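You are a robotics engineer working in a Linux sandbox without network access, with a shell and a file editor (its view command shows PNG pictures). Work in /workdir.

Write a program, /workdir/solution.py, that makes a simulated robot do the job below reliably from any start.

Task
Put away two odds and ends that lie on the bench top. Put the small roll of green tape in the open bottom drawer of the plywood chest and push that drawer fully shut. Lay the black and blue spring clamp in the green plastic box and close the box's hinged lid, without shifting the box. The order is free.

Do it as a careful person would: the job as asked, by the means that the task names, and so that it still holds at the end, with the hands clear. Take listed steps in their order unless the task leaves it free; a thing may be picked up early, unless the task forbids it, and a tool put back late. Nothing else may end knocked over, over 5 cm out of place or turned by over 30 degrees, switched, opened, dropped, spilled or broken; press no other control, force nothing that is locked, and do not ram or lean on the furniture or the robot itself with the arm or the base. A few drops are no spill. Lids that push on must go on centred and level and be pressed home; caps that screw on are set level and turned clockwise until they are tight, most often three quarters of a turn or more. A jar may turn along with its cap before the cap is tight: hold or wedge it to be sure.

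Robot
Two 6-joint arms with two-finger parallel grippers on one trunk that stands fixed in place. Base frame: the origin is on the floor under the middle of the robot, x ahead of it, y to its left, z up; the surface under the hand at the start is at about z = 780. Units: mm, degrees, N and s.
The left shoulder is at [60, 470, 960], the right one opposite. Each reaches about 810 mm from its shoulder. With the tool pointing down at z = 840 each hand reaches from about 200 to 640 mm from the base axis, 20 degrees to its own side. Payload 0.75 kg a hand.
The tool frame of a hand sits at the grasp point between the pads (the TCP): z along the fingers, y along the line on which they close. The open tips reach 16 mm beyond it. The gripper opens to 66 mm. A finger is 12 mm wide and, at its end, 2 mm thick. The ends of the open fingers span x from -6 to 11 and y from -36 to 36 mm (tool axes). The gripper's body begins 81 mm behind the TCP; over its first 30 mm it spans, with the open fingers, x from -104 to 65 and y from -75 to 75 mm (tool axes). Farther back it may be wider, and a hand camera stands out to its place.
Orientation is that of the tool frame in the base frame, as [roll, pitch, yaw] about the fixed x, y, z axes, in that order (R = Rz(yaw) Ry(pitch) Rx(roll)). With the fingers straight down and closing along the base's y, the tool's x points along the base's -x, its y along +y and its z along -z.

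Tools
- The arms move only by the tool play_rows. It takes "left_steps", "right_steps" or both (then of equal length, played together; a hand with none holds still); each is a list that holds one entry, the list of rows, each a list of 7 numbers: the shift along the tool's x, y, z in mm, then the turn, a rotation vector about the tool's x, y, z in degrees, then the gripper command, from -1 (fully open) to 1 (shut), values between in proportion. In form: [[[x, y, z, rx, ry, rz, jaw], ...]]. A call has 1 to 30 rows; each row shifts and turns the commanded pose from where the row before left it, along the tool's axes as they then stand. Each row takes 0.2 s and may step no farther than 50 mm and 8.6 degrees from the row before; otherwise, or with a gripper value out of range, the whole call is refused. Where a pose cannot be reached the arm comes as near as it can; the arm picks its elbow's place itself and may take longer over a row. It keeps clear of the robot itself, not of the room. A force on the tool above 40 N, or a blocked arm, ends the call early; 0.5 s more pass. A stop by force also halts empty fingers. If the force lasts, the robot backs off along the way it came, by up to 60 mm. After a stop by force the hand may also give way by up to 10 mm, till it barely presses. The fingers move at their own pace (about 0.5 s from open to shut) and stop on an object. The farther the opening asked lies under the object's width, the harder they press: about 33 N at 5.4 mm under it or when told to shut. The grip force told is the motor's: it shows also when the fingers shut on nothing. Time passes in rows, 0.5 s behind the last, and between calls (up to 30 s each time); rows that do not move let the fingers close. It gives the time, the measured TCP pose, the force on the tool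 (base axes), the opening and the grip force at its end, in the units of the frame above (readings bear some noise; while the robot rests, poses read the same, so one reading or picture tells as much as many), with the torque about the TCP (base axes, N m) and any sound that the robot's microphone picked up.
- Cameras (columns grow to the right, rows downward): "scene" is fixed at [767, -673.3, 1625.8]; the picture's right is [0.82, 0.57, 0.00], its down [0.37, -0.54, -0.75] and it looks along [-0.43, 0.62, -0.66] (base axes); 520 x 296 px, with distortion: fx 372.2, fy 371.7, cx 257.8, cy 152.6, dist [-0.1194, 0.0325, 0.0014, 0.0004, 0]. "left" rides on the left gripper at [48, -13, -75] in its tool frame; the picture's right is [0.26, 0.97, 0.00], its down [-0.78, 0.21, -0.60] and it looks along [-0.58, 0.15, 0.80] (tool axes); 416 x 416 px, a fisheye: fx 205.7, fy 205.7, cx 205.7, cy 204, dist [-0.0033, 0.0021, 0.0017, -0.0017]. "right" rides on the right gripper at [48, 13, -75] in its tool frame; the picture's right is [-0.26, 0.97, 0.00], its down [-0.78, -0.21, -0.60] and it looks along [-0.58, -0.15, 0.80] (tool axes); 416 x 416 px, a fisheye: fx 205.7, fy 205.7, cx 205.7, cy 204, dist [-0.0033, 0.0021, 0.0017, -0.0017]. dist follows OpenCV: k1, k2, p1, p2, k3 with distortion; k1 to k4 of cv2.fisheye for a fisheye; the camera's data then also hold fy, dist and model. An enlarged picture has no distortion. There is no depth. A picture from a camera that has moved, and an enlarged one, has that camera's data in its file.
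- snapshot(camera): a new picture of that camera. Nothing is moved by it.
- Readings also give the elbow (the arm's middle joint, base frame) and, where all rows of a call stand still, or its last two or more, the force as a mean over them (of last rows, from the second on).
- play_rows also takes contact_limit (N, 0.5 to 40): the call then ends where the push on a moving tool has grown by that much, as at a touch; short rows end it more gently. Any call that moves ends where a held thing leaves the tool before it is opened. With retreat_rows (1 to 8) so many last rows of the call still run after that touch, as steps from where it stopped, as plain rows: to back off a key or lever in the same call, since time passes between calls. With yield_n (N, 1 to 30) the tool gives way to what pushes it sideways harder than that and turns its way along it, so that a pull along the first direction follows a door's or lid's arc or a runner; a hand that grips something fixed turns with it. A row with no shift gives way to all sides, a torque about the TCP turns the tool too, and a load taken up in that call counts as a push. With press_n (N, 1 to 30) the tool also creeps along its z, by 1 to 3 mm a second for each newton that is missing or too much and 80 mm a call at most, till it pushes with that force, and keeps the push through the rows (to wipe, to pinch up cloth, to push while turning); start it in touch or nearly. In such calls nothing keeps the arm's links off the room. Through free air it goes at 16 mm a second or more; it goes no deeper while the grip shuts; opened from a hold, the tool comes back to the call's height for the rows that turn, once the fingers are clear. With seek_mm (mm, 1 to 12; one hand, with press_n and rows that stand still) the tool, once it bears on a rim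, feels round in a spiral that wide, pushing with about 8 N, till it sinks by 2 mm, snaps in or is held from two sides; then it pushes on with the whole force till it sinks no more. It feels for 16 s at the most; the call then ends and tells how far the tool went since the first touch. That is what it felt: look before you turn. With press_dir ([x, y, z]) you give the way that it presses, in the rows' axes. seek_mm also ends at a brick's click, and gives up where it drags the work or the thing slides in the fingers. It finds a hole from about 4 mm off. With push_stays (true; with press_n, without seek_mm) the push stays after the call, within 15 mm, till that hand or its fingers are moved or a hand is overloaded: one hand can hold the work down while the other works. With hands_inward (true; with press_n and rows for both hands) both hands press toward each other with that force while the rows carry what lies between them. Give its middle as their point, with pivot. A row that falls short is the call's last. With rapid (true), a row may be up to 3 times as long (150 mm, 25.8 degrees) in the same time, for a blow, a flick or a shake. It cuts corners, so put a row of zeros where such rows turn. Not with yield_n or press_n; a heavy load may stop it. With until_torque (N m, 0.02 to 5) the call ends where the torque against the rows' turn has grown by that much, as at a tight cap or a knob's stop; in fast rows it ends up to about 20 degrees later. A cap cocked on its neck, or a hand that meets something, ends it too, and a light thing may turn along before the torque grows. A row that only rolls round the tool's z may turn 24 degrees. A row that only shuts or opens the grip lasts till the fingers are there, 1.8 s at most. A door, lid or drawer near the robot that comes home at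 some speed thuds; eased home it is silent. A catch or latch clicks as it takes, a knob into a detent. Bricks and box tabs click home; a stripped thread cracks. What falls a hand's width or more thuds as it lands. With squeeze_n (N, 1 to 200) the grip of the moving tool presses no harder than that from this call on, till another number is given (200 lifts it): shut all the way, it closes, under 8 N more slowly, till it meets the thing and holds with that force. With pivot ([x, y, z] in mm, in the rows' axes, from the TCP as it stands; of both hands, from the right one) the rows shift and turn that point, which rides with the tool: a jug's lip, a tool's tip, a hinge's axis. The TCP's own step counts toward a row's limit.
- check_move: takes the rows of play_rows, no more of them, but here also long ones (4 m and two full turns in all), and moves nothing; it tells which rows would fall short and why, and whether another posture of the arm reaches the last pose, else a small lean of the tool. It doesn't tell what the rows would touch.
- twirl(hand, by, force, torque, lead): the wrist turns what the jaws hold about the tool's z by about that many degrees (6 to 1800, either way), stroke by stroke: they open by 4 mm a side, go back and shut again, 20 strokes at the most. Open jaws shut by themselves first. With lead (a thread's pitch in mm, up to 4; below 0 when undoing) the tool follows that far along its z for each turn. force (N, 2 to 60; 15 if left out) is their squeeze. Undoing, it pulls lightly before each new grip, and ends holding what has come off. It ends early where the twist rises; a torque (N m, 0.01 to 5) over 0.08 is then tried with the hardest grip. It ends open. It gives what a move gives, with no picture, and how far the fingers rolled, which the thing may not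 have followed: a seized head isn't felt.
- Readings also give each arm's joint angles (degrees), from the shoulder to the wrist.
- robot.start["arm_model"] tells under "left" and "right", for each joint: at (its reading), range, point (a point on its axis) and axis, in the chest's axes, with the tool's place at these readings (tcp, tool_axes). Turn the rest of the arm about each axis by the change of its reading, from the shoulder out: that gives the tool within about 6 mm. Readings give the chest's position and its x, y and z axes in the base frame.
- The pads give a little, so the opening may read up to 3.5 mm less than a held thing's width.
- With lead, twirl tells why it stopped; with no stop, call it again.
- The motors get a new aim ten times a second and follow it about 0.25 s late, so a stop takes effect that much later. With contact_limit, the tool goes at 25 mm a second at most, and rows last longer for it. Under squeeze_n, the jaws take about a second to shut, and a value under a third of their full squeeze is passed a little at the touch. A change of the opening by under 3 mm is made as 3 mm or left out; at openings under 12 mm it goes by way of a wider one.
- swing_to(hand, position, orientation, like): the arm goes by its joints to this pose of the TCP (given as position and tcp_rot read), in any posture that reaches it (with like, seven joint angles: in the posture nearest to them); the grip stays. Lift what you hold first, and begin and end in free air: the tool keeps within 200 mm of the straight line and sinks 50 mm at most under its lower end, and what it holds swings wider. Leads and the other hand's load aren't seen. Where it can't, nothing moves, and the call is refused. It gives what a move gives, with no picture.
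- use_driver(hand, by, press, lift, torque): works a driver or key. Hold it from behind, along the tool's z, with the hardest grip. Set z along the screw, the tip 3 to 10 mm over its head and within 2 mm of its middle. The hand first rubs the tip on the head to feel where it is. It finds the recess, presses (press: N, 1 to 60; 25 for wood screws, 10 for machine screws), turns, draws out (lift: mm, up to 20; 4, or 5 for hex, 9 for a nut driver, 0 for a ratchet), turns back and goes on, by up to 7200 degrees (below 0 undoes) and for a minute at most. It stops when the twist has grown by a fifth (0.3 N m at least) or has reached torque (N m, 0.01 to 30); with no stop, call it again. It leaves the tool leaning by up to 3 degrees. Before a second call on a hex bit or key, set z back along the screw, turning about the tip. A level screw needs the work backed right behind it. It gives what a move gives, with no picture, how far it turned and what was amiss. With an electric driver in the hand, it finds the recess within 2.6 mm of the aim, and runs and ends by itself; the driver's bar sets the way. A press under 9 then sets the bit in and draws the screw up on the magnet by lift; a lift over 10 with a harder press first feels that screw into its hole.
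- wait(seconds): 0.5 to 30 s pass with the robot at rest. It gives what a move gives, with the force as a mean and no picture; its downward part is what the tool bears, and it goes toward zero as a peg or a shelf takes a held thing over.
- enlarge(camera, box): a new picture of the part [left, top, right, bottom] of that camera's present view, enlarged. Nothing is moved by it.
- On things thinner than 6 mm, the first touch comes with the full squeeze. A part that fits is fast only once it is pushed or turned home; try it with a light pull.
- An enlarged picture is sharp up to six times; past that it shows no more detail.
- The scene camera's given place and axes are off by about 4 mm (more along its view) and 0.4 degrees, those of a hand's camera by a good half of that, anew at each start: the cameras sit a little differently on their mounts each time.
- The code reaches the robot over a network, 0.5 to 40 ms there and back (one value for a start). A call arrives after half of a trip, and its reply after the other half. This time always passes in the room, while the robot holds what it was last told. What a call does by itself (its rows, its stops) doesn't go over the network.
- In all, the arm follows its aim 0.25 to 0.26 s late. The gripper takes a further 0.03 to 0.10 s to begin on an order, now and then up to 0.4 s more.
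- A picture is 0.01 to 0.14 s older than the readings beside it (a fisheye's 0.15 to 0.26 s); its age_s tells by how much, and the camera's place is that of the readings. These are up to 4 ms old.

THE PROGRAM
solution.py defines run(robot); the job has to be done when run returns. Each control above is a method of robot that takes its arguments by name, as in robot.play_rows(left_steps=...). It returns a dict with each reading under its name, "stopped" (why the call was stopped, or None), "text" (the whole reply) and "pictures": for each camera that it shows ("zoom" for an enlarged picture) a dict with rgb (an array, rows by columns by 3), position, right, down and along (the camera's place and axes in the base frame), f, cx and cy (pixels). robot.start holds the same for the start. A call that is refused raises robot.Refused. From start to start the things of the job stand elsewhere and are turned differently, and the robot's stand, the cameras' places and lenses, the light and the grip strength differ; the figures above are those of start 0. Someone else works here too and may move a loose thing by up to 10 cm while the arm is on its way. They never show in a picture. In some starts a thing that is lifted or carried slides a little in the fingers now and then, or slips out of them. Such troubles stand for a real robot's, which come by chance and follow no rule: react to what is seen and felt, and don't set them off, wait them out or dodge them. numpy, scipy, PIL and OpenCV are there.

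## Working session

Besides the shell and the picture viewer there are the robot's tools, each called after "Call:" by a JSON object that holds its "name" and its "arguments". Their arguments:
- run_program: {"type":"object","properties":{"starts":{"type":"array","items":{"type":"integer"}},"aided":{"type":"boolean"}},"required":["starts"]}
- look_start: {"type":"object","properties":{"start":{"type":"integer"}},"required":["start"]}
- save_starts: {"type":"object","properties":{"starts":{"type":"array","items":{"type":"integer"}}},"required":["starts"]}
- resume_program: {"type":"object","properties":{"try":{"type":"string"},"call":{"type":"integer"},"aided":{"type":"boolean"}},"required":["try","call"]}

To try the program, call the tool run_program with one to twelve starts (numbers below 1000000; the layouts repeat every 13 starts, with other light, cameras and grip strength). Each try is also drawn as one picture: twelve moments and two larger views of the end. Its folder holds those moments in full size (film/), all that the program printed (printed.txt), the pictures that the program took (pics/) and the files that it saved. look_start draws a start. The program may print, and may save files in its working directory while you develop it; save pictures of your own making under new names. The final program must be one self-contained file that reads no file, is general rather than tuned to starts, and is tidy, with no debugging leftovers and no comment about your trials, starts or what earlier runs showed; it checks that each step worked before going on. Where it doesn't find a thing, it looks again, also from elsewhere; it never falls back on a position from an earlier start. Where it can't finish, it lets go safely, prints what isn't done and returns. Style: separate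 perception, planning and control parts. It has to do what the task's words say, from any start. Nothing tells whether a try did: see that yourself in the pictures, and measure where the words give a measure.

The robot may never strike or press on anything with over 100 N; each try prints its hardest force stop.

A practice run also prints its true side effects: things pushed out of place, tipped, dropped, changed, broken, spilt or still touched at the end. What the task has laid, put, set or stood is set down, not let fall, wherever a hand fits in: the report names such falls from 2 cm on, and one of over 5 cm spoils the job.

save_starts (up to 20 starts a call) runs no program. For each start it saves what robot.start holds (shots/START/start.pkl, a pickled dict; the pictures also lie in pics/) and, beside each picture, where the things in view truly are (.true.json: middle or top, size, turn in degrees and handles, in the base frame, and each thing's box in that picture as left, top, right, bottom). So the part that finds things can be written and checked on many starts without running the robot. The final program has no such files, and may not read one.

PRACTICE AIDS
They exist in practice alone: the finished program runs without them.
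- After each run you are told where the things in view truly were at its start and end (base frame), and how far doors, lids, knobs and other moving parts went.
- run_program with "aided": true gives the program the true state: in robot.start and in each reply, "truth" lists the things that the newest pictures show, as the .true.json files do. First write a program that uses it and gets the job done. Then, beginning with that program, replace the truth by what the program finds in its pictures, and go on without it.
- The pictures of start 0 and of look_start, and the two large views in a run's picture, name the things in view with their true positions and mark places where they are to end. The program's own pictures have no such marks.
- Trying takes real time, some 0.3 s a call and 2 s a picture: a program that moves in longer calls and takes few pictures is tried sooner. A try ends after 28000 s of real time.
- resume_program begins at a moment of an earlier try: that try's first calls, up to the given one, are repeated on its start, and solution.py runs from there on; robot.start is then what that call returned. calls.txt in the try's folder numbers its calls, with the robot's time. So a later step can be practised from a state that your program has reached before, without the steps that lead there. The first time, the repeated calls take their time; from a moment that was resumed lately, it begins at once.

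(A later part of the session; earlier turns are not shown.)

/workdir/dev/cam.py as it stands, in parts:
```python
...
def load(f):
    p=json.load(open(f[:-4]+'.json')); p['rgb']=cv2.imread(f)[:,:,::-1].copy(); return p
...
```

Call:
{"name": "run_program", "arguments": {"starts": [1,2,3,5,6,7,8,9,10,11,12]}}

```text
start 1: the program ran to its end; ended at 164 s after 55 calls; force stops 0; side effects: none; picture: runs/010_start1/film.png
truly, at the start (base frame, mm): spare insulating tape middle [314.0, 324.0, 789.0], turned 63.0 degrees; odds and ends drawer middle [659.0, 100.0, 874.0], slid to 260.0 (shut 0.0, open 285.0); spring clamp middle [287.0, 152.0, 792.0], turned 83.0 degrees; green box top [370.0, -125.0, 784.0], turned 68.0 degrees; plastic box lid middle [266.0, -83.0, 890.0], turned to 105.0 degrees (shut 0.0, open 105.0); plastic box middle [370.0, -125.0, 801.0], turned 68.0 degrees
truly, at the end (base frame, mm): odds and ends drawer middle [919.0, 100.0, 874.0], slid to -0.0 (shut 0.0, open 285.0); spring clamp middle [355.0, -118.0, 796.0], turned 68.0 degrees; green box top [369.0, -126.0, 784.0], turned 68.0 degrees; plastic box lid middle [371.0, -127.0, 847.0], turned to -0.0 degrees (shut 0.0, open 105.0); water bottle middle [535.0, -575.0, 886.0], turned -70.0 degrees; cut-off axle rod middle [505.0, -400.0, 786.0], turned -87.0 degrees; cut-off bolt middle [549.0, -398.0, 785.0], turned -70.0 degrees; drill stand middle [575.0, 400.0, 800.0], turned -90.0 degrees
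truly, parts that move: odds and ends drawer slides from 0 (shut) to 285 (open) mm: 260 at the start, -0 to 260 on the way, -0 at the end; plastic box lid turns from 0 (shut) to 105 (open) degrees: 105 at the start, -0 to 105 on the way, -0 at the end; drill drawer slides from 0 (shut) to 285 (open) mm: 0 at the start, 0 to 0 on the way, 0 at the end; caliper slider slides from 0 (shut) to 140 (open) mm: 0 at the start, 0 to 0 on the way, 0 at the end; hand tool drawer slides from 0 (shut) to 285 (open) mm: 0 at the start, 0 to 0 on the way, 0 at the end; left eye shield turns from 0 (shut) to 95 (open) degrees: -0 at the start, -0 to -0 on the way, -0 at the end; left tool rest slides from 0 (shut) to 14 (open) mm: 0 at the start, 0 to 0 on the way, 0 at the end

start 2: the program ran to its end; ended at 160 s after 59 calls; force stops 0; side effects: none; picture: runs/010_start2/film.png
truly, at the start (base frame, mm): spare insulating tape middle [372.0, 418.0, 789.0], turned -25.0 degrees; odds and ends drawer middle [709.0, 200.0, 874.0], slid to 260.0 (shut 0.0, open 285.0); spring clamp middle [383.0, 277.0, 792.0], turned -147.0 degrees; green box top [386.0, 74.0, 784.0], turned -149.0 degrees; plastic box lid middle [444.0, -22.0, 890.0], turned to 105.0 degrees (shut 0.0, open 105.0); lid middle [585.0, -475.0, 990.0], turned -70.0 degrees; water bottle middle [585.0, -475.0, 886.0], turned -70.0 degrees
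truly, at the end (base frame, mm): odds and ends drawer middle [969.0, 200.0, 874.0], slid to -0.0 (shut 0.0, open 285.0); green box top [386.0, 74.0, 784.0], turned -149.0 degrees; plastic box lid middle [385.0, 76.0, 847.0], turned to -0.0 degrees (shut 0.0, open 105.0); water bottle middle [585.0, -475.0, 886.0], turned -70.0 degrees
truly, parts that move: odds and ends drawer slides from 0 (shut) to 285 (open) mm: 260 at the start, -0 to 260 on the way, -0 at the end; plastic box lid turns from 0 (shut) to 105 (open) degrees: 105 at the start, -0 to 105 on the way, -0 at the end; drill drawer slides from 0 (shut) to 285 (open) mm: 0 at the start, 0 to 0 on the way, 0 at the end; hand tool drawer slides from 0 (shut) to 285 (open) mm: 0 at the start, 0 to 0 on the way, 0 at the end; caliper slider slides from 0 (shut) to 140 (open) mm: 0 at the start, 0 to 0 on the way, 0 at the end; parts scale tare button slides from 0 (shut) to 2 (open) mm: -0 at the start, -0 to -0 on the way, -0 at the end; left eye shield turns from 0 (shut) to 95 (open) degrees: -0 at the start, -0 to -0 on the way, -0 at the end; left tool rest slides from 0 (shut) to 14 (open) mm: 0 at the start, 0 to 0 on the way, 0 at the end

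start 3: the program ran to its end; ended at 269 s after 90 calls; force stops 0; side effects: none; picture: runs/010_start3/film.png
truly, at the start (base frame, mm): spare insulating tape middle [340.0, 180.0, 789.0], turned -90.0 degrees; odds and ends drawer middle [659.0, -150.0, 874.0], slid to 260.0 (shut 0.0, open 285.0); spring clamp middle [453.0, 67.0, 792.0], turned -40.0 degrees; green box top [322.0, -224.0, 784.0], turned -118.0 degrees; plastic box lid middle [411.0, -271.0, 896.0], turned to 95.4 degrees (shut 0.0, open 105.0); plastic box middle [322.0, -224.0, 801.0], turned -118.0 degrees; work glove middle [381.0, 466.0, 782.0], its own corners (two of the hem, then the upper outer ends) [[278.0, 529.0, 781.0], [265.0, 413.0, 781.0], [493.0, 435.0, 782.0], [493.0, 508.0, 782.0]], the middle of its top edge [493.0, 453.0, 782.0], 100% lying open; vice jaw middle [235.0, 750.0, 850.0], slid to 0.0 (shut 0.0, open 80.0)
truly, at the end (base frame, mm): odds and ends drawer middle [919.0, -150.0, 874.0], slid to -0.0 (shut 0.0, open 285.0); spring clamp middle [343.0, -232.0, 796.0], turned -118.0 degrees; green box top [322.0, -224.0, 784.0], turned -118.0 degrees; plastic box lid middle [319.0, -223.0, 847.0], turned to -0.0 degrees (shut 0.0, open 105.0); work glove middle [381.0, 466.0, 782.0], its own corners (two of the hem, then the upper outer ends) [[278.0, 529.0, 781.0], [265.0, 413.0, 781.0], [493.0, 435.0, 782.0], [493.0, 508.0, 782.0]], the middle of its top edge [493.0, 453.0, 782.0], 100% lying open; used 6.5 mm twist drill bit middle [572.0, -450.0, 787.0], turned -88.0 degrees; plastic box middle [322.0, -224.0, 801.0], turned -118.0 degrees; cut-off axle rod middle [505.0, -650.0, 786.0], turned -87.0 degrees
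truly, parts that move: odds and ends drawer slides from 0 (shut) to 285 (open) mm: 260 at the start, -0 to 260 on the way, -0 at the end; plastic box lid turns from 0 (shut) to 105 (open) degrees: 95.4 at the start, -0 to 105 on the way, -0 at the end; vice jaw slides from 0 (shut) to 80 (open) mm: 0 at the start, 0 to 0 on the way, 0 at the end; drill drawer slides from 0 (shut) to 285 (open) mm: -0 at the start, -0 to -0 on the way, -0 at the end; hand tool drawer slides from 0 (shut) to 285 (open) mm: 0 at the start, 0 to 0 on the way, 0 at the end; left eye shield turns from 0 (shut) to 95 (open) degrees: -0 at the start, -0 to -0 on the way, -0 at the end; caliper slider slides from 0 (shut) to 140 (open) mm: 0 at the start, 0 to 0 on the way, 0 at the end; parts scale tare button slides from 0 (shut) to 2 (open) mm: -0 at the start, -0 to -0 on the way, -0 at the end

start 5: the program ran to its end; ended at 159 s after 56 calls; force stops 0; side effects: none; picture: runs/010_start5/film.png
truly, at the start (base frame, mm): spare insulating tape middle [379.0, 235.0, 789.0], turned -111.0 degrees; odds and ends drawer top [652.0, 200.0, 806.0], turned -90.0 degrees; odds and ends drawer middle [659.0, 200.0, 874.0], slid to 260.0 (shut 0.0, open 285.0); spring clamp middle [365.0, 84.0, 792.0], turned 78.0 degrees; green box top [313.0, -182.0, 784.0], turned -119.0 degrees; plastic box lid middle [411.0, -236.0, 890.0], turned to 105.0 degrees (shut 0.0, open 105.0); plastic box middle [313.0, -182.0, 801.0], turned -119.0 degrees; spare sanding block middle [590.0, 121.0, 843.0], turned 2.0 degrees
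truly, at the end (base frame, mm): spare insulating tape middle [895.0, 236.0, 815.0], turned -37.0 degrees; odds and ends drawer middle [919.0, 200.0, 874.0], slid to -0.0 (shut 0.0, open 285.0); green box top [313.0, -182.0, 784.0], turned -119.0 degrees; plastic box lid middle [311.0, -181.0, 847.0], turned to -0.0 degrees (shut 0.0, open 105.0); lid middle [535.0, -475.0, 990.0], turned -70.0 degrees; water bottle middle [535.0, -475.0, 886.0], turned -70.0 degrees; drill stand middle [575.0, 500.0, 800.0], turned -90.0 degrees; cut-off axle rod middle [505.0, -300.0, 786.0], turned -87.0 degrees
truly, parts that move: odds and ends drawer slides from 0 (shut) to 285 (open) mm: 260 at the start, -0 to 260 on the way, -0 at the end; plastic box lid turns from 0 (shut) to 105 (open) degrees: 105 at the start, -0 to 105 on the way, -0 at the end; drill drawer slides from 0 (shut) to 285 (open) mm: 0 at the start, 0 to 0 on the way, 0 at the end; hand tool drawer slides from 0 (shut) to 285 (open) mm: 0 at the start, 0 to 0 on the way, 0 at the end; caliper slider slides from 0 (shut) to 140 (open) mm: 0 at the start, 0 to 0 on the way, 0 at the end; left eye shield turns from 0 (shut) to 95 (open) degrees: -0 at the start, -0 to -0 on the way, -0 at the end

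start 6: the program ran to its end; ended at 198 s after 69 calls; force stops 0; side effects: none; picture: runs/010_start6/film.png
truly, at the start (base frame, mm): spare insulating tape middle [390.0, 301.0, 789.0], turned 155.0 degrees; odds and ends drawer top [652.0, 100.0, 806.0], turned -90.0 degrees; odds and ends drawer middle [659.0, 100.0, 874.0], slid to 260.0 (shut 0.0, open 285.0); spring clamp middle [336.0, 145.0, 792.0], turned 26.0 degrees; green box top [374.0, -87.0, 784.0], turned -153.0 degrees; plastic box lid middle [424.0, -187.0, 890.0], turned to 105.0 degrees (shut 0.0, open 105.0); plastic box middle [374.0, -87.0, 801.0], turned -153.0 degrees
truly, at the end (base frame, mm): odds and ends drawer middle [919.0, 100.0, 874.0], slid to -0.0 (shut 0.0, open 285.0); spring clamp middle [385.0, -103.0, 796.0], turned -154.0 degrees; green box top [373.0, -89.0, 784.0], turned -153.0 degrees; plastic box lid middle [372.0, -87.0, 847.0], turned to -0.0 degrees (shut 0.0, open 105.0); lid middle [535.0, -575.0, 990.0], turned -70.0 degrees; water bottle middle [535.0, -575.0, 886.0], turned -70.0 degrees; cut-off axle rod middle [505.0, -400.0, 786.0], turned -87.0 degrees; cut-off bolt middle [549.0, -398.0, 785.0], turned -70.0 degrees; drill stand middle [575.0, 400.0, 800.0], turned -90.0 degrees
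truly, parts that move: odds and ends drawer slides from 0 (shut) to 285 (open) mm: 260 at the start, -0 to 260 on the way, -0 at the end; plastic box lid turns from 0 (shut) to 105 (open) degrees: 105 at the start, -0 to 105 on the way, -0 at the end; drill drawer slides from 0 (shut) to 285 (open) mm: 0 at the start, 0 to 0 on the way, 0 at the end; caliper slider slides from 0 (shut) to 140 (open) mm: 0 at the start, 0 to 0 on the way, 0 at the end; hand tool drawer slides from 0 (shut) to 285 (open) mm: 0 at the start, 0 to 0 on the way, 0 at the end; left eye shield turns from 0 (shut) to 95 (open) degrees: -0 at the start, -0 to -0 on the way, -0 at the end; left tool rest slides from 0 (shut) to 14 (open) mm: 0 at the start, 0 to 0 on the way, 0 at the end; left tool rest knob turns from 0 (shut) to 90 (open) degrees: 0 at the start, 0 to 0 on the way, 0 at the end
['the left arm was stopped (stopped in row 7 (left hand): the ', "the tape isn't in the hand"]

start 7: the program ran to its end; ended at 208 s after 76 calls; force stops 0; side effects: none; picture: runs/010_start7/film.png
truly, at the start (base frame, mm): spare insulating tape middle [297.0, 166.0, 789.0], turned 138.0 degrees; odds and ends drawer top [652.0, 150.0, 806.0], turned -90.0 degrees; odds and ends drawer middle [659.0, 150.0, 874.0], slid to 260.0 (shut 0.0, open 285.0); spring clamp middle [373.0, 42.0, 792.0], turned -27.0 degrees; green box top [295.0, -172.0, 784.0], turned -77.0 degrees; plastic box lid middle [404.0, -147.0, 890.0], turned to 105.0 degrees (shut 0.0, open 105.0); plastic box middle [295.0, -172.0, 801.0], turned -77.0 degrees
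truly, at the end (base frame, mm): spare insulating tape middle [893.0, 179.0, 815.0], turned -146.0 degrees; odds and ends drawer middle [919.0, 150.0, 874.0], slid to -0.0 (shut 0.0, open 285.0); green box top [295.0, -172.0, 784.0], turned -77.0 degrees; plastic box lid middle [293.0, -173.0, 847.0], turned to -0.0 degrees (shut 0.0, open 105.0); lid middle [535.0, -525.0, 990.0], turned -70.0 degrees; water bottle middle [535.0, -525.0, 886.0], turned -70.0 degrees; 5 mm twist drill bit middle [575.0, 480.0, 833.0], turned -145.0 degrees; 4 mm twist drill bit middle [575.0, 510.0, 827.0], turned 90.0 degrees; cut-off axle rod middle [505.0, -350.0, 786.0], turned -87.0 degrees; drill stand middle [575.0, 450.0, 800.0], turned -90.0 degrees
truly, parts that move: odds and ends drawer slides from 0 (shut) to 285 (open) mm: 260 at the start, -0 to 260.2 on the way, -0 at the end; plastic box lid turns from 0 (shut) to 105 (open) degrees: 105 at the start, -0 to 105 on the way, -0 at the end; drill drawer slides from 0 (shut) to 285 (open) mm: 0 at the start, 0 to 0 on the way, 0 at the end; hand tool drawer slides from 0 (shut) to 285 (open) mm: 0 at the start, 0 to 0 on the way, 0 at the end; left eye shield turns from 0 (shut) to 95 (open) degrees: -0 at the start, -0 to -0 on the way, -0 at the end; left tool rest slides from 0 (shut) to 14 (open) mm: 0 at the start, 0 to 0 on the way, 0 at the end
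["the tape isn't in the hand", 'the clamp has slid in the fingers']

start 8: the program ran to its end; ended at 163 s after 52 calls; force stops 0; side effects: none; picture: runs/010_start8/film.png
truly, at the start (base frame, mm): spare insulating tape middle [322.0, 95.0, 789.0], turned -87.0 degrees; odds and ends drawer middle [659.0, 100.0, 874.0], slid to 260.0 (shut 0.0, open 285.0); spring clamp middle [278.0, -84.0, 793.0], turned -67.0 degrees; green box top [360.0, -373.0, 784.0], turned -49.0 degrees; plastic box lid middle [444.0, -299.0, 890.0], turned to 105.0 degrees (shut 0.0, open 105.0); plastic box middle [360.0, -373.0, 801.0], turned -49.0 degrees; lid middle [535.0, -575.0, 990.0], turned -70.0 degrees; 5 mm twist drill bit middle [575.0, 430.0, 833.0], turned -145.0 degrees; 4 mm twist drill bit middle [575.0, 460.0, 827.0], turned 90.0 degrees
truly, at the end (base frame, mm): spare insulating tape middle [890.0, 123.0, 815.0], turned -90.0 degrees; odds and ends drawer middle [919.0, 100.0, 874.0], slid to -0.0 (shut 0.0, open 285.0); plastic box lid middle [358.0, -376.0, 847.0], turned to -0.0 degrees (shut 0.0, open 105.0); lid middle [535.0, -575.0, 990.0], turned -70.0 degrees; water bottle middle [535.0, -575.0, 886.0], turned -70.0 degrees; plastic box middle [360.0, -374.0, 801.0], turned -49.0 degrees; 5 mm twist drill bit middle [575.0, 430.0, 833.0], turned -145.0 degrees; cut-off axle rod middle [505.0, -400.0, 786.0], turned -87.0 degrees; 4 mm twist drill bit middle [575.0, 460.0, 827.0], turned 90.0 degrees; cut-off bolt middle [549.0, -398.0, 785.0], turned -70.0 degrees; drill stand middle [575.0, 400.0, 800.0], turned -90.0 degrees
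truly, parts that move: odds and ends drawer slides from 0 (shut) to 285 (open) mm: 260 at the start, -0 to 260 on the way, -0 at the end; plastic box lid turns from 0 (shut) to 105 (open) degrees: 105 at the start, -0 to 105 on the way, -0 at the end; left eye shield turns from 0 (shut) to 95 (open) degrees: -0 at the start, -0 to -0 on the way, -0 at the end; left tool rest slides from 0 (shut) to 14 (open) mm: 0 at the start, 0 to 0 on the way, 0 at the end; drill drawer slides from 0 (shut) to 285 (open) mm: 0 at the start, 0 to 0 on the way, 0 at the end; hand tool drawer slides from 0 (shut) to 285 (open) mm: 0 at the start, 0 to 0 on the way, 0 at the end
['the clamp has been moved']

start 9: the program ran to its end; ended at 219 s after 69 calls; force stops 0; side effects: none; picture: runs/010_start9/film.png
truly, at the start (base frame, mm): spare insulating tape middle [450.0, 294.0, 789.0], turned 97.0 degrees; odds and ends drawer middle [659.0, 100.0, 874.0], slid to 260.0 (shut 0.0, open 285.0); spring clamp middle [342.0, 304.0, 792.0], turned 90.0 degrees; green box top [375.0, -5.0, 784.0], turned 134.0 degrees; plastic box lid middle [294.0, -82.0, 890.0], turned to 105.0 degrees (shut 0.0, open 105.0); lid middle [535.0, -575.0, 990.0], turned -70.0 degrees; water bottle middle [535.0, -575.0, 886.0], turned -70.0 degrees; cut-off axle rod middle [505.0, -400.0, 786.0], turned -87.0 degrees; plastic box middle [375.0, -5.0, 801.0], turned 134.0 degrees
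truly, at the end (base frame, mm): odds and ends drawer middle [919.0, 100.0, 874.0], slid to -0.0 (shut 0.0, open 285.0); green box top [368.0, 0.0, 784.0], turned 134.0 degrees; plastic box lid middle [370.0, 1.0, 847.0], turned to -0.0 degrees (shut 0.0, open 105.0); lid middle [535.0, -575.0, 990.0], turned -70.0 degrees; water bottle middle [535.0, -575.0, 886.0], turned -70.0 degrees; 5 mm twist drill bit middle [575.0, 430.0, 833.0], turned -145.0 degrees; cut-off axle rod middle [505.0, -400.0, 786.0], turned -87.0 degrees; drill stand middle [575.0, 400.0, 800.0], turned -90.0 degrees; cut-off bolt middle [549.0, -398.0, 785.0], turned -70.0 degrees; flat steel bar middle [535.0, 600.0, 782.0], turned -85.0 degrees
truly, parts that move: odds and ends drawer slides from 0 (shut) to 285 (open) mm: 260 at the start, -0 to 260 on the way, -0 at the end; plastic box lid turns from 0 (shut) to 105 (open) degrees: 105 at the start, -0 to 105 on the way, -0 at the end; drill drawer slides from 0 (shut) to 285 (open) mm: 0 at the start, 0 to 0 on the way, 0 at the end; hand tool drawer slides from 0 (shut) to 285 (open) mm: 0 at the start, 0 to 0 on the way, 0 at the end; caliper slider slides from 0 (shut) to 140 (open) mm: 0 at the start, 0 to 0 on the way, 0 at the end; left eye shield turns from 0 (shut) to 95 (open) degrees: -0 at the start, -0 to -0 on the way, -0 at the end; left tool rest slides from 0 (shut) to 14 (open) mm: 0 at the start, 0 to 0 on the way, 0 at the end; parts scale tare button slides from 0 (shut) to 2 (open) mm: -0 at the start, -0 to -0 on the way, -0 at the end
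['the tape has been moved']

start 10: the program ran to its end; ended at 668 s after 132 calls; force stops 0; side effects: none; picture: runs/010_start10/film.png
truly, at the start (base frame, mm): spare insulating tape middle [288.0, 370.0, 789.0], turned 167.0 degrees; odds and ends drawer middle [659.0, 150.0, 874.0], slid to 260.0 (shut 0.0, open 285.0); spring clamp middle [427.0, 259.0, 792.0], turned -69.0 degrees; green box top [410.0, -7.0, 784.0], turned 97.0 degrees; plastic box lid middle [299.0, -20.0, 890.0], turned to 105.0 degrees (shut 0.0, open 105.0); lid middle [535.0, -525.0, 990.0], turned -70.0 degrees; water bottle middle [535.0, -525.0, 886.0], turned -70.0 degrees; cut-off axle rod middle [505.0, -350.0, 786.0], turned -87.0 degrees
truly, at the end (base frame, mm): odds and ends drawer middle [919.0, 150.0, 874.0], slid to -0.0 (shut 0.0, open 285.0); spring clamp middle [439.0, 56.0, 822.0], turned -125.0 degrees; green box top [410.0, -8.0, 784.0], turned 96.0 degrees; plastic box lid middle [299.0, -21.0, 890.0], turned to 105.0 degrees (shut 0.0, open 105.0); lid middle [535.0, -525.0, 990.0], turned -70.0 degrees; water bottle middle [535.0, -525.0, 886.0], turned -70.0 degrees; 5 mm twist drill bit middle [575.0, 480.0, 833.0], turned -145.0 degrees; 4 mm twist drill bit middle [575.0, 510.0, 827.0], turned 90.0 degrees; drill stand middle [575.0, 450.0, 800.0], turned -90.0 degrees; cut-off axle rod middle [505.0, -350.0, 786.0], turned -87.0 degrees
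truly, parts that move: odds and ends drawer slides from 0 (shut) to 285 (open) mm: 260 at the start, -0 to 260 on the way, -0 at the end; plastic box lid turns from 0 (shut) to 105 (open) degrees: 105 at the start, 105 to 105 on the way, 105 at the end; drill drawer slides from 0 (shut) to 285 (open) mm: 0 at the start, 0 to 0 on the way, 0 at the end; hand tool drawer slides from 0 (shut) to 285 (open) mm: 0 at the start, 0 to 0 on the way, 0 at the end; caliper slider slides from 0 (shut) to 140 (open) mm: 0 at the start, 0 to 0 on the way, 0 at the end
['the left arm was stopped (stopped in row 18 (left hand): the', "the clamp isn't in the hand", "the clamp isn't where it was", "the clamp isn't where it was", "the clamp isn't where it was", "the clamp isn't where it was", "the clamp isn't where it was", "the clamp isn't where it was", "the clamp isn't where it was", "the clamp isn't where it was", "the clamp isn't where it was", "the clamp isn't where it was", "the clamp isn't where it was", "the clamp isn't where it was", "the clamp isn't where it was"]

start 11: the program ran to its end; ended at 194 s after 64 calls; force stops 0; side effects: none; picture: runs/010_start11/film.png
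truly, at the start (base frame, mm): spare insulating tape middle [329.0, 359.0, 789.0], turned -161.0 degrees; odds and ends drawer top [652.0, 150.0, 806.0], turned -90.0 degrees; odds and ends drawer middle [659.0, 150.0, 874.0], slid to 260.0 (shut 0.0, open 285.0); spring clamp middle [315.0, 183.0, 792.0], turned 134.0 degrees; green box top [379.0, -132.0, 784.0], turned -28.0 degrees; plastic box lid middle [431.0, -33.0, 890.0], turned to 105.0 degrees (shut 0.0, open 105.0); lid middle [535.0, -525.0, 990.0], turned -70.0 degrees; water bottle middle [535.0, -525.0, 886.0], turned -70.0 degrees; cut-off axle rod middle [505.0, -350.0, 786.0], turned -87.0 degrees
truly, at the end (base frame, mm): odds and ends drawer middle [919.0, 150.0, 874.0], slid to -0.0 (shut 0.0, open 285.0); plastic box lid middle [379.0, -134.0, 847.0], turned to -0.0 degrees (shut 0.0, open 105.0); lid middle [535.0, -525.0, 990.0], turned -70.0 degrees; water bottle middle [535.0, -525.0, 886.0], turned -70.0 degrees; drill stand middle [575.0, 450.0, 800.0], turned -90.0 degrees; cut-off axle rod middle [505.0, -350.0, 786.0], turned -87.0 degrees
truly, parts that move: odds and ends drawer slides from 0 (shut) to 285 (open) mm: 260 at the start, -0 to 260 on the way, -0 at the end; plastic box lid turns from 0 (shut) to 105 (open) degrees: 105 at the start, -0 to 105 on the way, -0 at the end; drill drawer slides from 0 (shut) to 285 (open) mm: -0 at the start, -0 to -0 on the way, -0 at the end; hand tool drawer slides from 0 (shut) to 285 (open) mm: 0 at the start, 0 to 0 on the way, 0 at the end; caliper slider slides from 0 (shut) to 140 (open) mm: 0 at the start, 0 to 0 on the way, 0 at the end; left eye shield turns from 0 (shut) to 95 (open) degrees: -0 at the start, -0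 to -0 on the way, -0 at the end
['the left arm was stopped (stopped in row 8 (left hand): the ', "the clamp isn't in the hand"]

start 12: the program ran to its end; ended at 222 s after 79 calls; force stops 0; side effects: none; picture: runs/010_start12/film.png
truly, at the start (base frame, mm): spare insulating tape middle [482.0, 270.0, 789.0], turned -60.0 degrees; odds and ends drawer middle [709.0, 200.0, 874.0], slid to 260.0 (shut 0.0, open 285.0); spring clamp middle [482.0, 112.0, 792.0], turned -72.0 degrees; green box top [367.0, -178.0, 784.0], turned 76.0 degrees; plastic box lid middle [258.0, -152.0, 890.0], turned to 105.0 degrees (shut 0.0, open 105.0); plastic box middle [367.0, -178.0, 801.0], turned 76.0 degrees
truly, at the end (base frame, mm): odds and ends drawer middle [969.0, 200.0, 874.0], slid to -0.0 (shut 0.0, open 285.0); spring clamp middle [340.0, -176.0, 796.0], turned 76.0 degrees; plastic box lid middle [368.0, -179.0, 847.0], turned to -0.0 degrees (shut 0.0, open 105.0); lid middle [585.0, -475.0, 990.0], turned -70.0 degrees; water bottle middle [585.0, -475.0, 886.0], turned -70.0 degrees
truly, parts that move: odds and ends drawer slides from 0 (shut) to 285 (open) mm: 260 at the start, -0 to 260 on the way, -0 at the end; plastic box lid turns from 0 (shut) to 105 (open) degrees: 105 at the start, 0 to 105 on the way, -0 at the end; drill drawer slides from 0 (shut) to 285 (open) mm: -0 at the start, -0 to -0 on the way, -0 at the end; hand tool drawer slides from 0 (shut) to 285 (open) mm: 0 at the start, 0 to 0 on the way, 0 at the end; caliper slider slides from 0 (shut) to 140 (open) mm: 0 at the start, 0 to 0 on the way, 0 at the end; left eye shield turns from 0 (shut) to 95 (open) degrees: -0 at the start, -0 to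 -0 on the way, -0 at the end
```

```bash
cd /workdir; grep -n "TAKE clamp" -A45 runs/010_start10/log.txt | cut -c1-190 | head -70
```

```text
47:[24 73s] TAKE clamp
48-[24 73s]  route vias 1 lack 0
49-[26 83s]   l to [415. 225. 854.] miss [-1.4  1.9 -1.7] F [ 16. -11.  -6.] w65.9 d447 
50-[27 83s]  obs v8 left {'cl': 0.91}  ch(751,153,777,-0d,j0.0) bo(405,-4,777,97d,j104.4) cl(408,244,777,-69d)
51-[28 85s]   l to [416. 224. 825.] miss [ 0.1  1.  -5.2] F [ 3. -2.  6.] w65.9 d444 
52-[29 87s]   l to [416. 224. 825.] miss [-0.2 -0.6  0.8] F [ 3. -4.  6.] w65.9 d442 
53-[30 89s]   l to [416. 224. 799.] miss [-0.3 -0.2 -0.6] F [ 3. -2.  7.] w65.9 d440 
54-[31 90s]   opening 0.0 -> 53.0
55-[32 92s]   l to [416. 224. 854.] miss [ 4.1 -1.9  8.2] F [ -2.   1. -11.] w53.0 d445 
56-[32 92s] SET_DOWN left
57-[33 92s]  held v9 True [ 0.9 -0.5  1.9] [ 0.4  0.4 -0.2]
58-[33 92s]  plan transfer left margin 13 merit 11 at [401.  23. 807.] tilt 4 InBox 
59-[33 92s]  route vias 1 lack 0
60-[34 98s]   !! stopped in row 18 (left hand): the held thing left the tool; the commanded pose is now the measured one []
61-[34 98s] SETBACK the left arm was stopped (stopped in row 18 (left hand): the held thing left the tool; the commanded
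62-[34 98s]   l to [410.  30. 896.] miss [  1.2 -95.6 -10. ] F [ 4. -2.  2.] w0.0 d493 
63-[34 98s] RECOVER
64-[34 98s] SETBACK the clamp isn't in the hand
65-[35 99s]   opening 64.0 -> 64.0
66-[35 99s] WITHDRAW left
67-[35 99s] WITHDRAW right
68-[35 99s] LOCATE clamp
69-[35 99s]  plan viewpoint left margin 78 merit 29 at [454. 151. 979.] tilt 18  
70-[35 99s]  plan viewpoint right margin 46 merit 24 at [444.   5. 931.] tilt 35  
71-[36 101s]   l to [454. 151. 979.] miss [  0.9  -0.1 -11.8] F [ -2.   0. -10.] w64.0 d525 
72-[37 101s]  obs v10 left {'ch': 0.89, 'bo': 0.8, 'cl': 0.11}  ch(751,152,777,-0d,j0.6) bo(407,-6,777,97d,j104.5) cl(422,134,777,-145d)
73-[37 101s]  find v10 clamp False  ch(751,152,777,-0d,j0.6) bo(407,-6,777,97d,j104.5) cl(422,134,777,-145d)
74-[38 101s]  obs v11 scene {'ch': 0.81, 'bo': 0.76, 'cl': 0.29}  ch(751,152,777,-0d,j0.7) bo(407,-6,777,97d,j104.6) cl(422,134,777,-145d)
75-[38 101s]  find v11 clamp True  ch(751,152,777,-0d,j0.7) bo(406,-6,777,97d,j104.5) cl(403,79,777,-113d)
76-[38 101s]  plan transfer left margin 2 merit -28 at [406.  25. 813.] tilt 7 InBox 
77-[38 101s]  plan transfer right margin -4 merit -47 at [410. -37. 810.] tilt 13 InBox 
78-[38 101s]  plan transfer left margin 14 merit 11 at [402.  23. 810.] tilt 5 InBox {'taking': False}
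79-[38 101s]  plan transfer right margin 13 merit 11 at [411. -35. 807.] tilt 3 InBox {'taking': False}
80-[38 101s]  plan viewpoint left margin 53 merit 26 at [ 276.   47. 1090.] tilt 10  
81-[38 101s]  plan viewpoint right margin 57 merit 26 at [ 295.  -43. 1050.] tilt 10  
82-[39 117s]   l to [ 276.   47. 1090.] miss [-2.7 -0.5 -1. ] F [ -1.   2. -11.] w64.0 d554 
83-[40 117s]  obs v12 left {'ch': 1.0, 'bo': 0.85, 'cl': 0.06}  ch(752,152,777,-0d,j0.2) bo(407,-6,777,97d,j104.8) cl(403,79,777,-113d)
84-[40 117s]  plan transfer left margin 2 merit -23 at [396. 249. 802.] tilt 9 OnBench 
85-[40 117s]  plan transfer right margin -4 merit -48 at [411. -46. 804.] tilt 14 OnBench 
86-[40 117s]  plan transfer left margin 2 merit -27 at [406.  25. 813.] tilt 6 InBox 
87-[40 117s]  plan transfer right margin -4 merit -47 at [410. -37. 810.] tilt 13 InBox 
88:[40 117s] TAKE clamp
89-[40 117s]  route vias 1 lack 0
90-[41 142s]   l to [396.  57. 857.] miss [ 0.2  3.7 -7.1] F [-12.  14.   2.] w64.0 d570 
91-[42 142s]  obs v13 left {'bo': 0.75, 'cl': 0.16}  ch(752,152,776,-0d,j0.1) bo(408,-6,776,97d,j104.9) cl(403,78,776,-113d)
92-[42 142s]  find v13 clamp False  ch(752,152,776,-0d,j0.1) bo(408,-6,776,97d,j104.9) cl(403,78,776,-113d)
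93-[42 142s] SETBACK the clamp isn't where it was
94-[42 142s] RECOVER clamp
95-[42 142s] WITHDRAW left
96-[42 142s] WITHDRAW right
97-[42 142s] LOCATE clamp
98-[42 142s]  plan viewpoint left margin 57 merit 29 at [418. 122. 979.] tilt 11  
99-[42 142s]  plan viewpoint right margin 47 merit 26 at [421.  -3. 965.] tilt 26  
100-[43 144s]   l to [418. 122. 979.] miss [-1.6  0.5  4.8] F [ 21. -18.   2.] w64.0 d550 
101-[44 144s]  obs v14 left {'bo': 0.71, 'cl': 0.18}  ch(752,152,776,-0d,j0.1) bo(408,-6,776,97d,j105.0) cl(404,78,776,-113d)
102-[44 144s]  find v14 clamp False  ch(752,152,776,-0d,j0.1) bo(408,-6,776,97d,j105.0) cl(404,78,776,-113d)
103-[45 144s]  obs v15 scene {'ch': 0.81, 'bo': 0.82, 'cl': 0.82}  ch(752,152,776,-0d,j0.2) bo(407,-6,776,97d,j104.9) cl(403,78,776,-113d)
104-[45 144s]  plan transfer left margin 2 merit -26 at [407.  24. 812.] tilt 6 InBox 
105-[45 144s]  plan transfer right margin -4 merit -47 at [411. -38. 809.] tilt 13 InBox 
106-[45 144s]  plan transfer left margin 14 merit 11 at [403.  23. 809.] tilt 5 InBox {'taking': False}
107-[45 144s]  plan transfer right margin 13 merit 11 at [411. -35. 806.] tilt 3 InBox {'taking': False}
108-[45 144s]  plan viewpoint left margin 43 merit 23 at [ 239.   75. 1156.] tilt 11  
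109-[45 144s]  plan viewpoint right margin 58 merit 25 at [ 279.  -64. 1042.] tilt 9  
110-[46 161s]   l to [ 239.   75. 1156.] miss [-1.1 -1.6  1.7] F [  1.   0. -11.] w64.0 d558 
111-[47 161s]  obs v16 left {'bo': 0.87, 'cl': 0.07}  ch(752,152,776,-0d,j0.1) bo(408,-6,776,97d,j105.1) cl(403,78,776,-113d)
112-[47 161s]  plan transfer left margin 2 merit -22 at [401. 249. 802.] tilt 9 OnBench 
113-[47 161s]  plan transfer right margin -4 merit -48 at [412. -48. 803.] tilt 14 OnBench 
114-[47 161s]  plan transfer left margin 2 merit -26 at [407.  24. 812.] tilt 6 InBox 
115-[47 161s]  plan transfer right margin -4 merit -47 at [411. -38. 809.] tilt 13 InBox 
116:[47 161s] TAKE clamp
```

```bash
cd /workdir; python - <<'E'
import pickle
for r in ['010_start6','010_start10','010_start11']:
    D=pickle.load(open(f'runs/{r}/log.pkl','rb'))
    for i,(tool,k,keep,arms) in enumerate(D['calls']):
        if keep.get('stopped') and 'contact' not in k and 'contact_limit' not in k:
            print(r,i,keep['stopped'], keep['left_grip_width'], keep['left_grasp_force'], [l for l in keep['text'].split('\n') if 'heard' in l])
E
```

```text
010_start6 8 stopped in row 7 (left hand): the held thing left the tool; the commanded pose is now the measured one 0.0 22.9 []
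010_start10 33 stopped in row 18 (left hand): the held thing left the tool; the commanded pose is now the measured one 0.0 21.2 []
010_start11 31 stopped in row 8 (left hand): the held thing left the tool; the commanded pose is now the measured one 0.0 23.2 []
```

View /workdir/runs/010_start10/film.png

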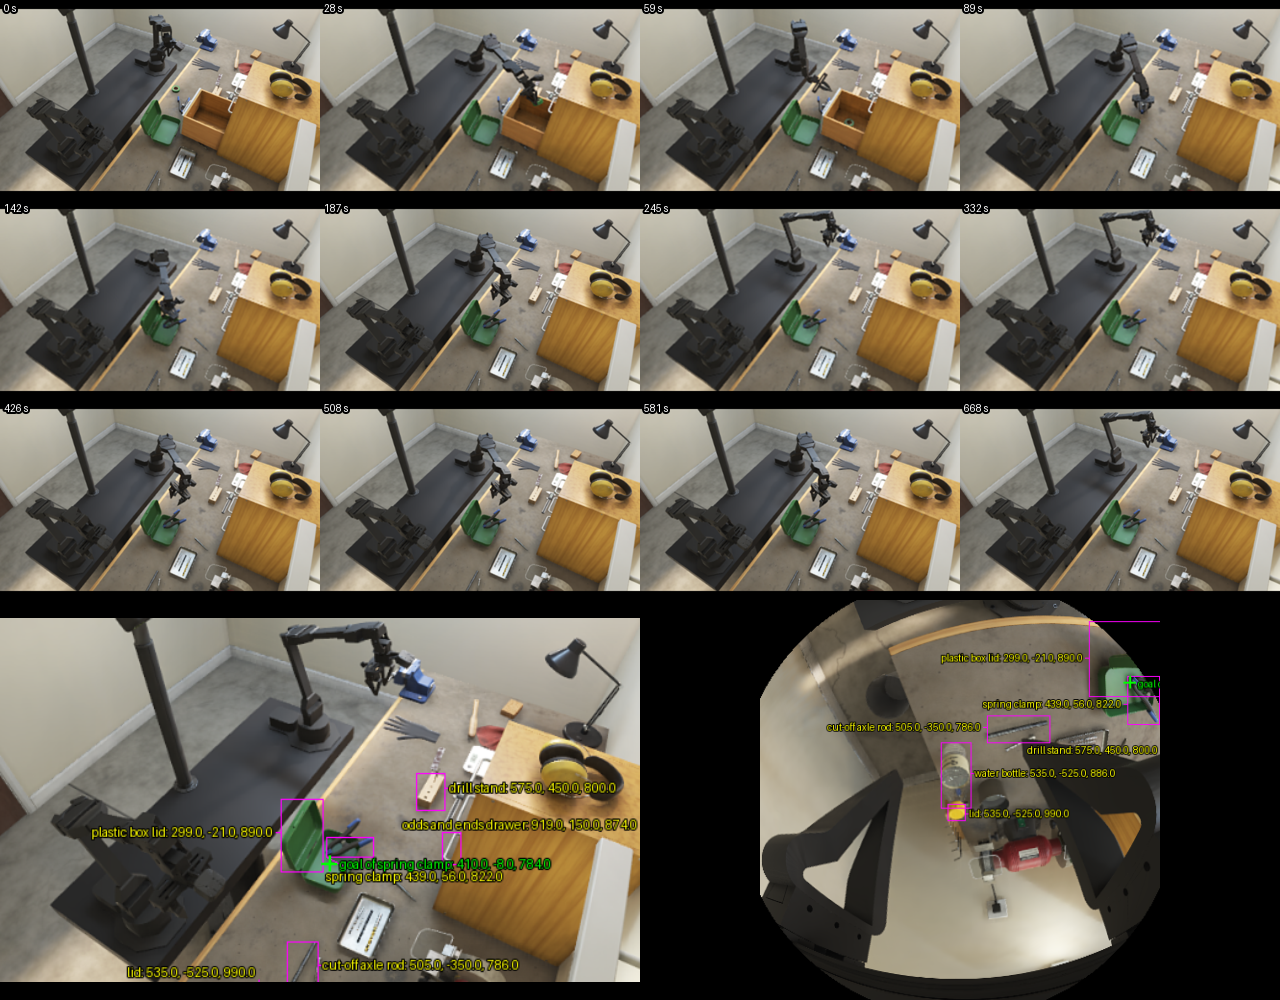

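```bash
cd /workdir; for s in 6 11 7; do echo "== $s"; grep -n -B12 -A14 -m1 "SETBACK" runs/010_start$s/log.txt | cut -c1-170; done; echo; grep -n -B12 -A10 "has slid" runs/010_start7/log.txt | cut -c1-170
```

```text
== 6
11-[1 6s]   r to [ 327. -470. 1157.] miss [ 0.1 -2.4 -0.7] F [11.  2. 10.] w65.9 d466 
12-[2 11s]   l to [ 594.  181. 1040.] miss [ 0.7 -0.   0.7] F [ 4. -2.  7.] w65.9 d551 
13-[3 11s]  obs v3 left {'ch': 0.87, 'bo': 0.68, 'cl': 1.0}  ch(759,103,780,1d,j263.1) bo(378,-90,780,-153d,j104.7) ta(389,300,780) cl(354,129,780,26d)
14-[3 11s]  plan transfer left margin 10 merit -6 at [627. 104. 838.] tilt 31 InDrawer 
15-[3 11s] TAKE tape
16-[3 11s]  route vias 1 lack 0
17-[4 20s]   l to [399. 280. 858.] miss [-0.2  1.3 -0.1] F [ 2. -1.  6.] w36.0 d368 
18-[5 20s]  obs v4 left {'ta': 0.94}  ch(759,104,778,0d,j263.4) bo(377,-87,778,-153d,j104.7) ta(391,304,778) cl(354,132,778,26d)
19-[6 22s]   l to [400. 284. 828.] miss [0.3 1.1 0.1] F [ 2. -4.  7.] w36.0 d363 
20-[7 23s]   l to [400. 284. 802.] miss [ 0.1 -0.2 -0.4] F [ 2. -3.  6.] w36.0 d358 
21-[8 24s]   opening 0.0 -> 13.4
22-[9 27s]   !! stopped in row 7 (left hand): the held thing left the tool; the commanded pose is now the measured one []
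23:[9 27s] SETBACK the left arm was stopped (stopped in row 7 (left hand): the held thing left the tool; the commanded 
24-[9 27s]   l to [400. 284. 857.] miss [ 1.  -2.7  1.7] F [1. 1. 1.] w0.0 d367 
25-[9 27s] RECOVER
26-[9 27s] SETBACK the tape isn't in the hand
27-[10 28s]   opening 27.0 -> 27.0
28-[10 28s] WITHDRAW left
29-[10 28s] WITHDRAW right
30-[10 28s] LOCATE tape
31-[10 28s]  plan viewpoint left margin 53 merit 29 at [412. 336. 980.] tilt 12  
32-[10 28s]  plan viewpoint right margin 42 merit 22 at [307. 179. 915.] tilt 46  
33-[11 30s]   l to [412. 336. 980.] miss [-1.1 -0.6 -7.5] F [-0. -1. -9.] w65.9 d405 
34-[12 30s]  obs v5 left {'ch': 1.0, 'ta': 1.0, 'cl': 0.75}  ch(758,105,778,1d,j263.5) bo(377,-86,778,-153d,j104.8) cl(353,132,778,26d) ta(411,282,778)
35-[12 30s]  plan transfer left margin 10 merit -5 at [623. 102. 834.] tilt 30 InDrawer 
36-[12 30s] TAKE tape
37-[13 40s]   l to [388. 284. 857.] miss [-2.   1.9 -2.8] F [4. 0. 7.] w36.0 d379 
== 11
43-[25 81s]   !! stopped in row 19 (left hand): the force on the tool changed by as much as was asked; the commanded pose now l []
44-[25 81s]   feel 10 True at [730.2 253.1 961.8] F [-3.7  0.1  0.8]
45-[26 83s]   l to [685. 253. 962.] miss [ -1.5   0.8 -19.1] F [19. -9. -6.] w0.0 d481 
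46-[26 83s]  plan transfer left margin 5 merit -30 at [ 333. -119.  811.] tilt 24 InBox 
47-[26 83s] TAKE clamp
48-[26 83s]  route vias 1 lack 0
49-[27 96s]   l to [297. 218. 860.] miss [-0.8 -1.3  0.3] F [11. -8. -4.] w66.0 d289 
50-[28 96s]  obs v8 left {'ch': 1.0, 'bo': 0.61, 'cl': 0.85}  ch(744,149,780,0d,j1.1) bo(374,-134,780,-28d,j104.1) cl(315,200,780,135d)
51-[29 98s]   l to [297. 218. 831.] miss [ 1.1  1.  -2. ] F [ 1. -3.  8.] w66.0 d280 
52-[30 100s]   l to [297. 218. 805.] miss [-0.6 -0.8  0.4] F [ 4. -2.  6.] w66.0 d276 
53-[31 102s]   opening 0.0 -> 52.8
54-[32 104s]   !! stopped in row 8 (left hand): the held thing left the tool; the commanded pose is now the measured one []
55:[32 104s] SETBACK the left arm was stopped (stopped in row 8 (left hand): the held thing left the tool; the commanded 
56-[32 104s]   l to [297. 218. 860.] miss [ 1.2 -0.7  2.2] F [-1. -2.  1.] w0.0 d287 
57-[32 104s] RECOVER
58-[32 104s] SETBACK the clamp isn't in the hand
59-[33 105s]   opening 64.0 -> 64.0
60-[33 105s] WITHDRAW left
61-[33 105s] WITHDRAW right
62-[33 105s] LOCATE clamp
63-[33 105s]  plan viewpoint left margin 57 merit 28 at [302. 161. 983.] tilt 10  
64-[33 105s]  plan viewpoint right margin 45 merit 24 at [272. 133. 964.] tilt 33  
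65-[34 109s]   l to [302. 161. 983.] miss [-2.2 -0.1 -9.4] F [-6. 11. -5.] w64.0 d450 
66-[35 109s]  obs v9 left {'ch': 1.0, 'bo': 0.89, 'cl': 0.95}  ch(744,149,780,0d,j-0.2) bo(374,-134,780,-28d,j104.2) cl(303,206,780,135d)
67-[35 109s]  plan transfer left margin 5 merit -31 at [ 333. -118.  811.] tilt 24 InBox 
68-[35 109s] TAKE clamp
69-[36 118s]   l to [286. 224. 860.] miss [0.3 0.9 1.8] F [  9. -12.  -3.] w64.0 d280 
== 7
10-[0 0s]  plan viewpoint right margin 43 merit 21 at [ 555.    1. 1068.] tilt 57  
11-[1 6s]   r to [ 327. -470. 1157.] miss [-0.4 -1.6 -0.2] F [12.  2. 11.] w65.9 d464 
12-[2 11s]   l to [ 594.  257. 1053.] miss [0.4 0.1 0. ] F [2. 0. 5.] w65.9 d558 
13-[3 11s]  obs v3 left {'ch': 1.0, 'ta': 0.92, 'cl': 0.95}  ch(756,150,782,1d,j259.7) bo(301,-176,782,-76d,j105.6) ta(301,162,782) cl(373,14,782,-28d)
14-[3 11s]  plan transfer left margin 15 merit 9 at [631. 159. 838.] tilt 24 InDrawer 
15-[3 11s] TAKE tape
16-[3 11s]  route vias 1 lack 0
17-[4 18s]   l to [322. 152. 859.] miss [-1.1  3.6 -4.4] F [ 5. -5.  2.] w35.9 d437 
18-[5 18s]  obs v4 left {'ta': 0.88, 'cl': 0.77}  ch(757,150,781,0d,j259.9) bo(302,-176,781,-76d,j105.5) ta(303,162,781) cl(374,16,781,-28d)
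19-[6 21s]   l to [324. 152. 829.] miss [ 0.8 -0.6  0.6] F [ 3. -5.  7.] w35.9 d429 
20-[7 22s]   l to [324. 152. 803.] miss [-0.4 -0.3  0.1] F [ 4. -4.  6.] w35.9 d425 
21-[8 23s]   opening 0.0 -> 0.0
22:[8 23s] SETBACK the tape isn't in the hand
23-[8 23s] RECOVER tape
24-[9 24s]   opening 27.0 -> 27.0
25-[9 24s] WITHDRAW left
26-[10 27s]   l to [325. 150. 853.] miss [ 2.5 -1.   3. ] F [ -2.   2. -10.] w27.0 d432 
27-[10 27s] WITHDRAW right
28-[10 27s] LOCATE tape
29-[10 27s]  plan viewpoint left margin 71 merit 29 at [318. 199. 982.] tilt 6  
30-[10 27s]  plan viewpoint right margin 54 merit 26 at [293. 114. 968.] tilt 42  
31-[11 29s]   l to [318. 199. 982.] miss [-1.1 -0.3 -0.1] F [ 7. -8. -4.] w65.9 d432 
32-[12 29s]  obs v5 left {'ch': 0.0, 'ta': 0.09, 'cl': 0.81}  ch(757,150,781,0d,j259.9) bo(302,-175,781,-76d,j105.5) cl(374,16,781,-28d) ta(303,162,781)
33-[12 29s]  find v5 tape True  ch(757,150,781,0d,j259.9) bo(302,-176,781,-76d,j105.6) cl(374,16,781,-28d) ta(379,191,781)
34-[12 29s]  plan transfer left margin 15 merit 9 at [632. 161. 836.] tilt 24 InDrawer 
35-[12 29s] TAKE tape
36-[13 39s]   l to [357. 186. 859.] miss [-1.   1.7 -2.7] F [ 3. -3.  6.] w35.9 d382 

73-[40 118s]  obs v10 right {'cl': 0.31}  ch(757,150,780,0d,j0.0) bo(302,-175,780,-76d,j105.6) cl(374,17,780,-28d)
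74-[40 118s]  find v10 clamp True  ch(757,150,780,0d,j0.0) bo(301,-175,780,-76d,j105.6) cl(389,11,780,-26d)
75-[41 121s]   r to [401.   4. 829.] miss [ 0.1 -1.  -1.7] F [2. 6. 5.] w65.9 d575 
76-[42 122s]   r to [401.   4. 803.] miss [ 0.4 -0.4  0.4] F [1. 6. 5.] w65.9 d573 
77-[43 124s]   opening 0.0 -> 52.9
78-[44 126s]   r to [401.   4. 858.] miss [0.7 3.5 9.8] F [ -0.  -1. -10.] w52.9 d575 
79-[44 126s] SET_DOWN right
80-[45 126s]  held v11 True [-2.4  2.2  0.2] [-2.7  0.1  1.8]
81-[45 126s]  plan transfer right margin 9 merit -0 at [ 294. -150.  817.] tilt 36 InBox 
82-[45 126s]  route vias 1 lack 0
83-[47 138s]   r to [ 278. -136.  910.] miss [-0.5 -1.5 -1.4] F [11. 14. -2.] w51.6 d369 
84-[48 138s]  held v12 True [-1.   0.1 -2.4] [ 1.7 -3.7 -1.2]
85:[48 138s] SETBACK the clamp has slid in the fingers
86-[48 138s] RECOVER
87-[48 138s] WITHDRAW left
88-[48 138s] WITHDRAW right
89-[48 138s] SET_DOWN right
90-[49 138s]  held v13 True [-0.1  0.1 -0.2] [ 0.1 -0.  -0. ]
91-[49 138s]  plan transfer right margin 11 merit 6 at [ 296. -150.  818.] tilt 31 InBox 
92-[50 141s]   r to [ 283. -142.  911.] miss [1.3 1.2 0.8] F [ -0.  -1. -11.] w51.6 d370 
93-[51 141s]  held v14 True [0.1 0.  0.5] [ 0.  -0.5 -0. ]
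94-[51 141s]  obs v14 right {'bo': 0.83}  ch(757,149,780,0d,j0.0) bo(301,-176,780,-76d,j105.6)
95-[53 150s]   r to [ 293. -151.  835.] miss [-2.4 -2.4 -3.9] F [1. 3. 5.] w51.6 d336 
```

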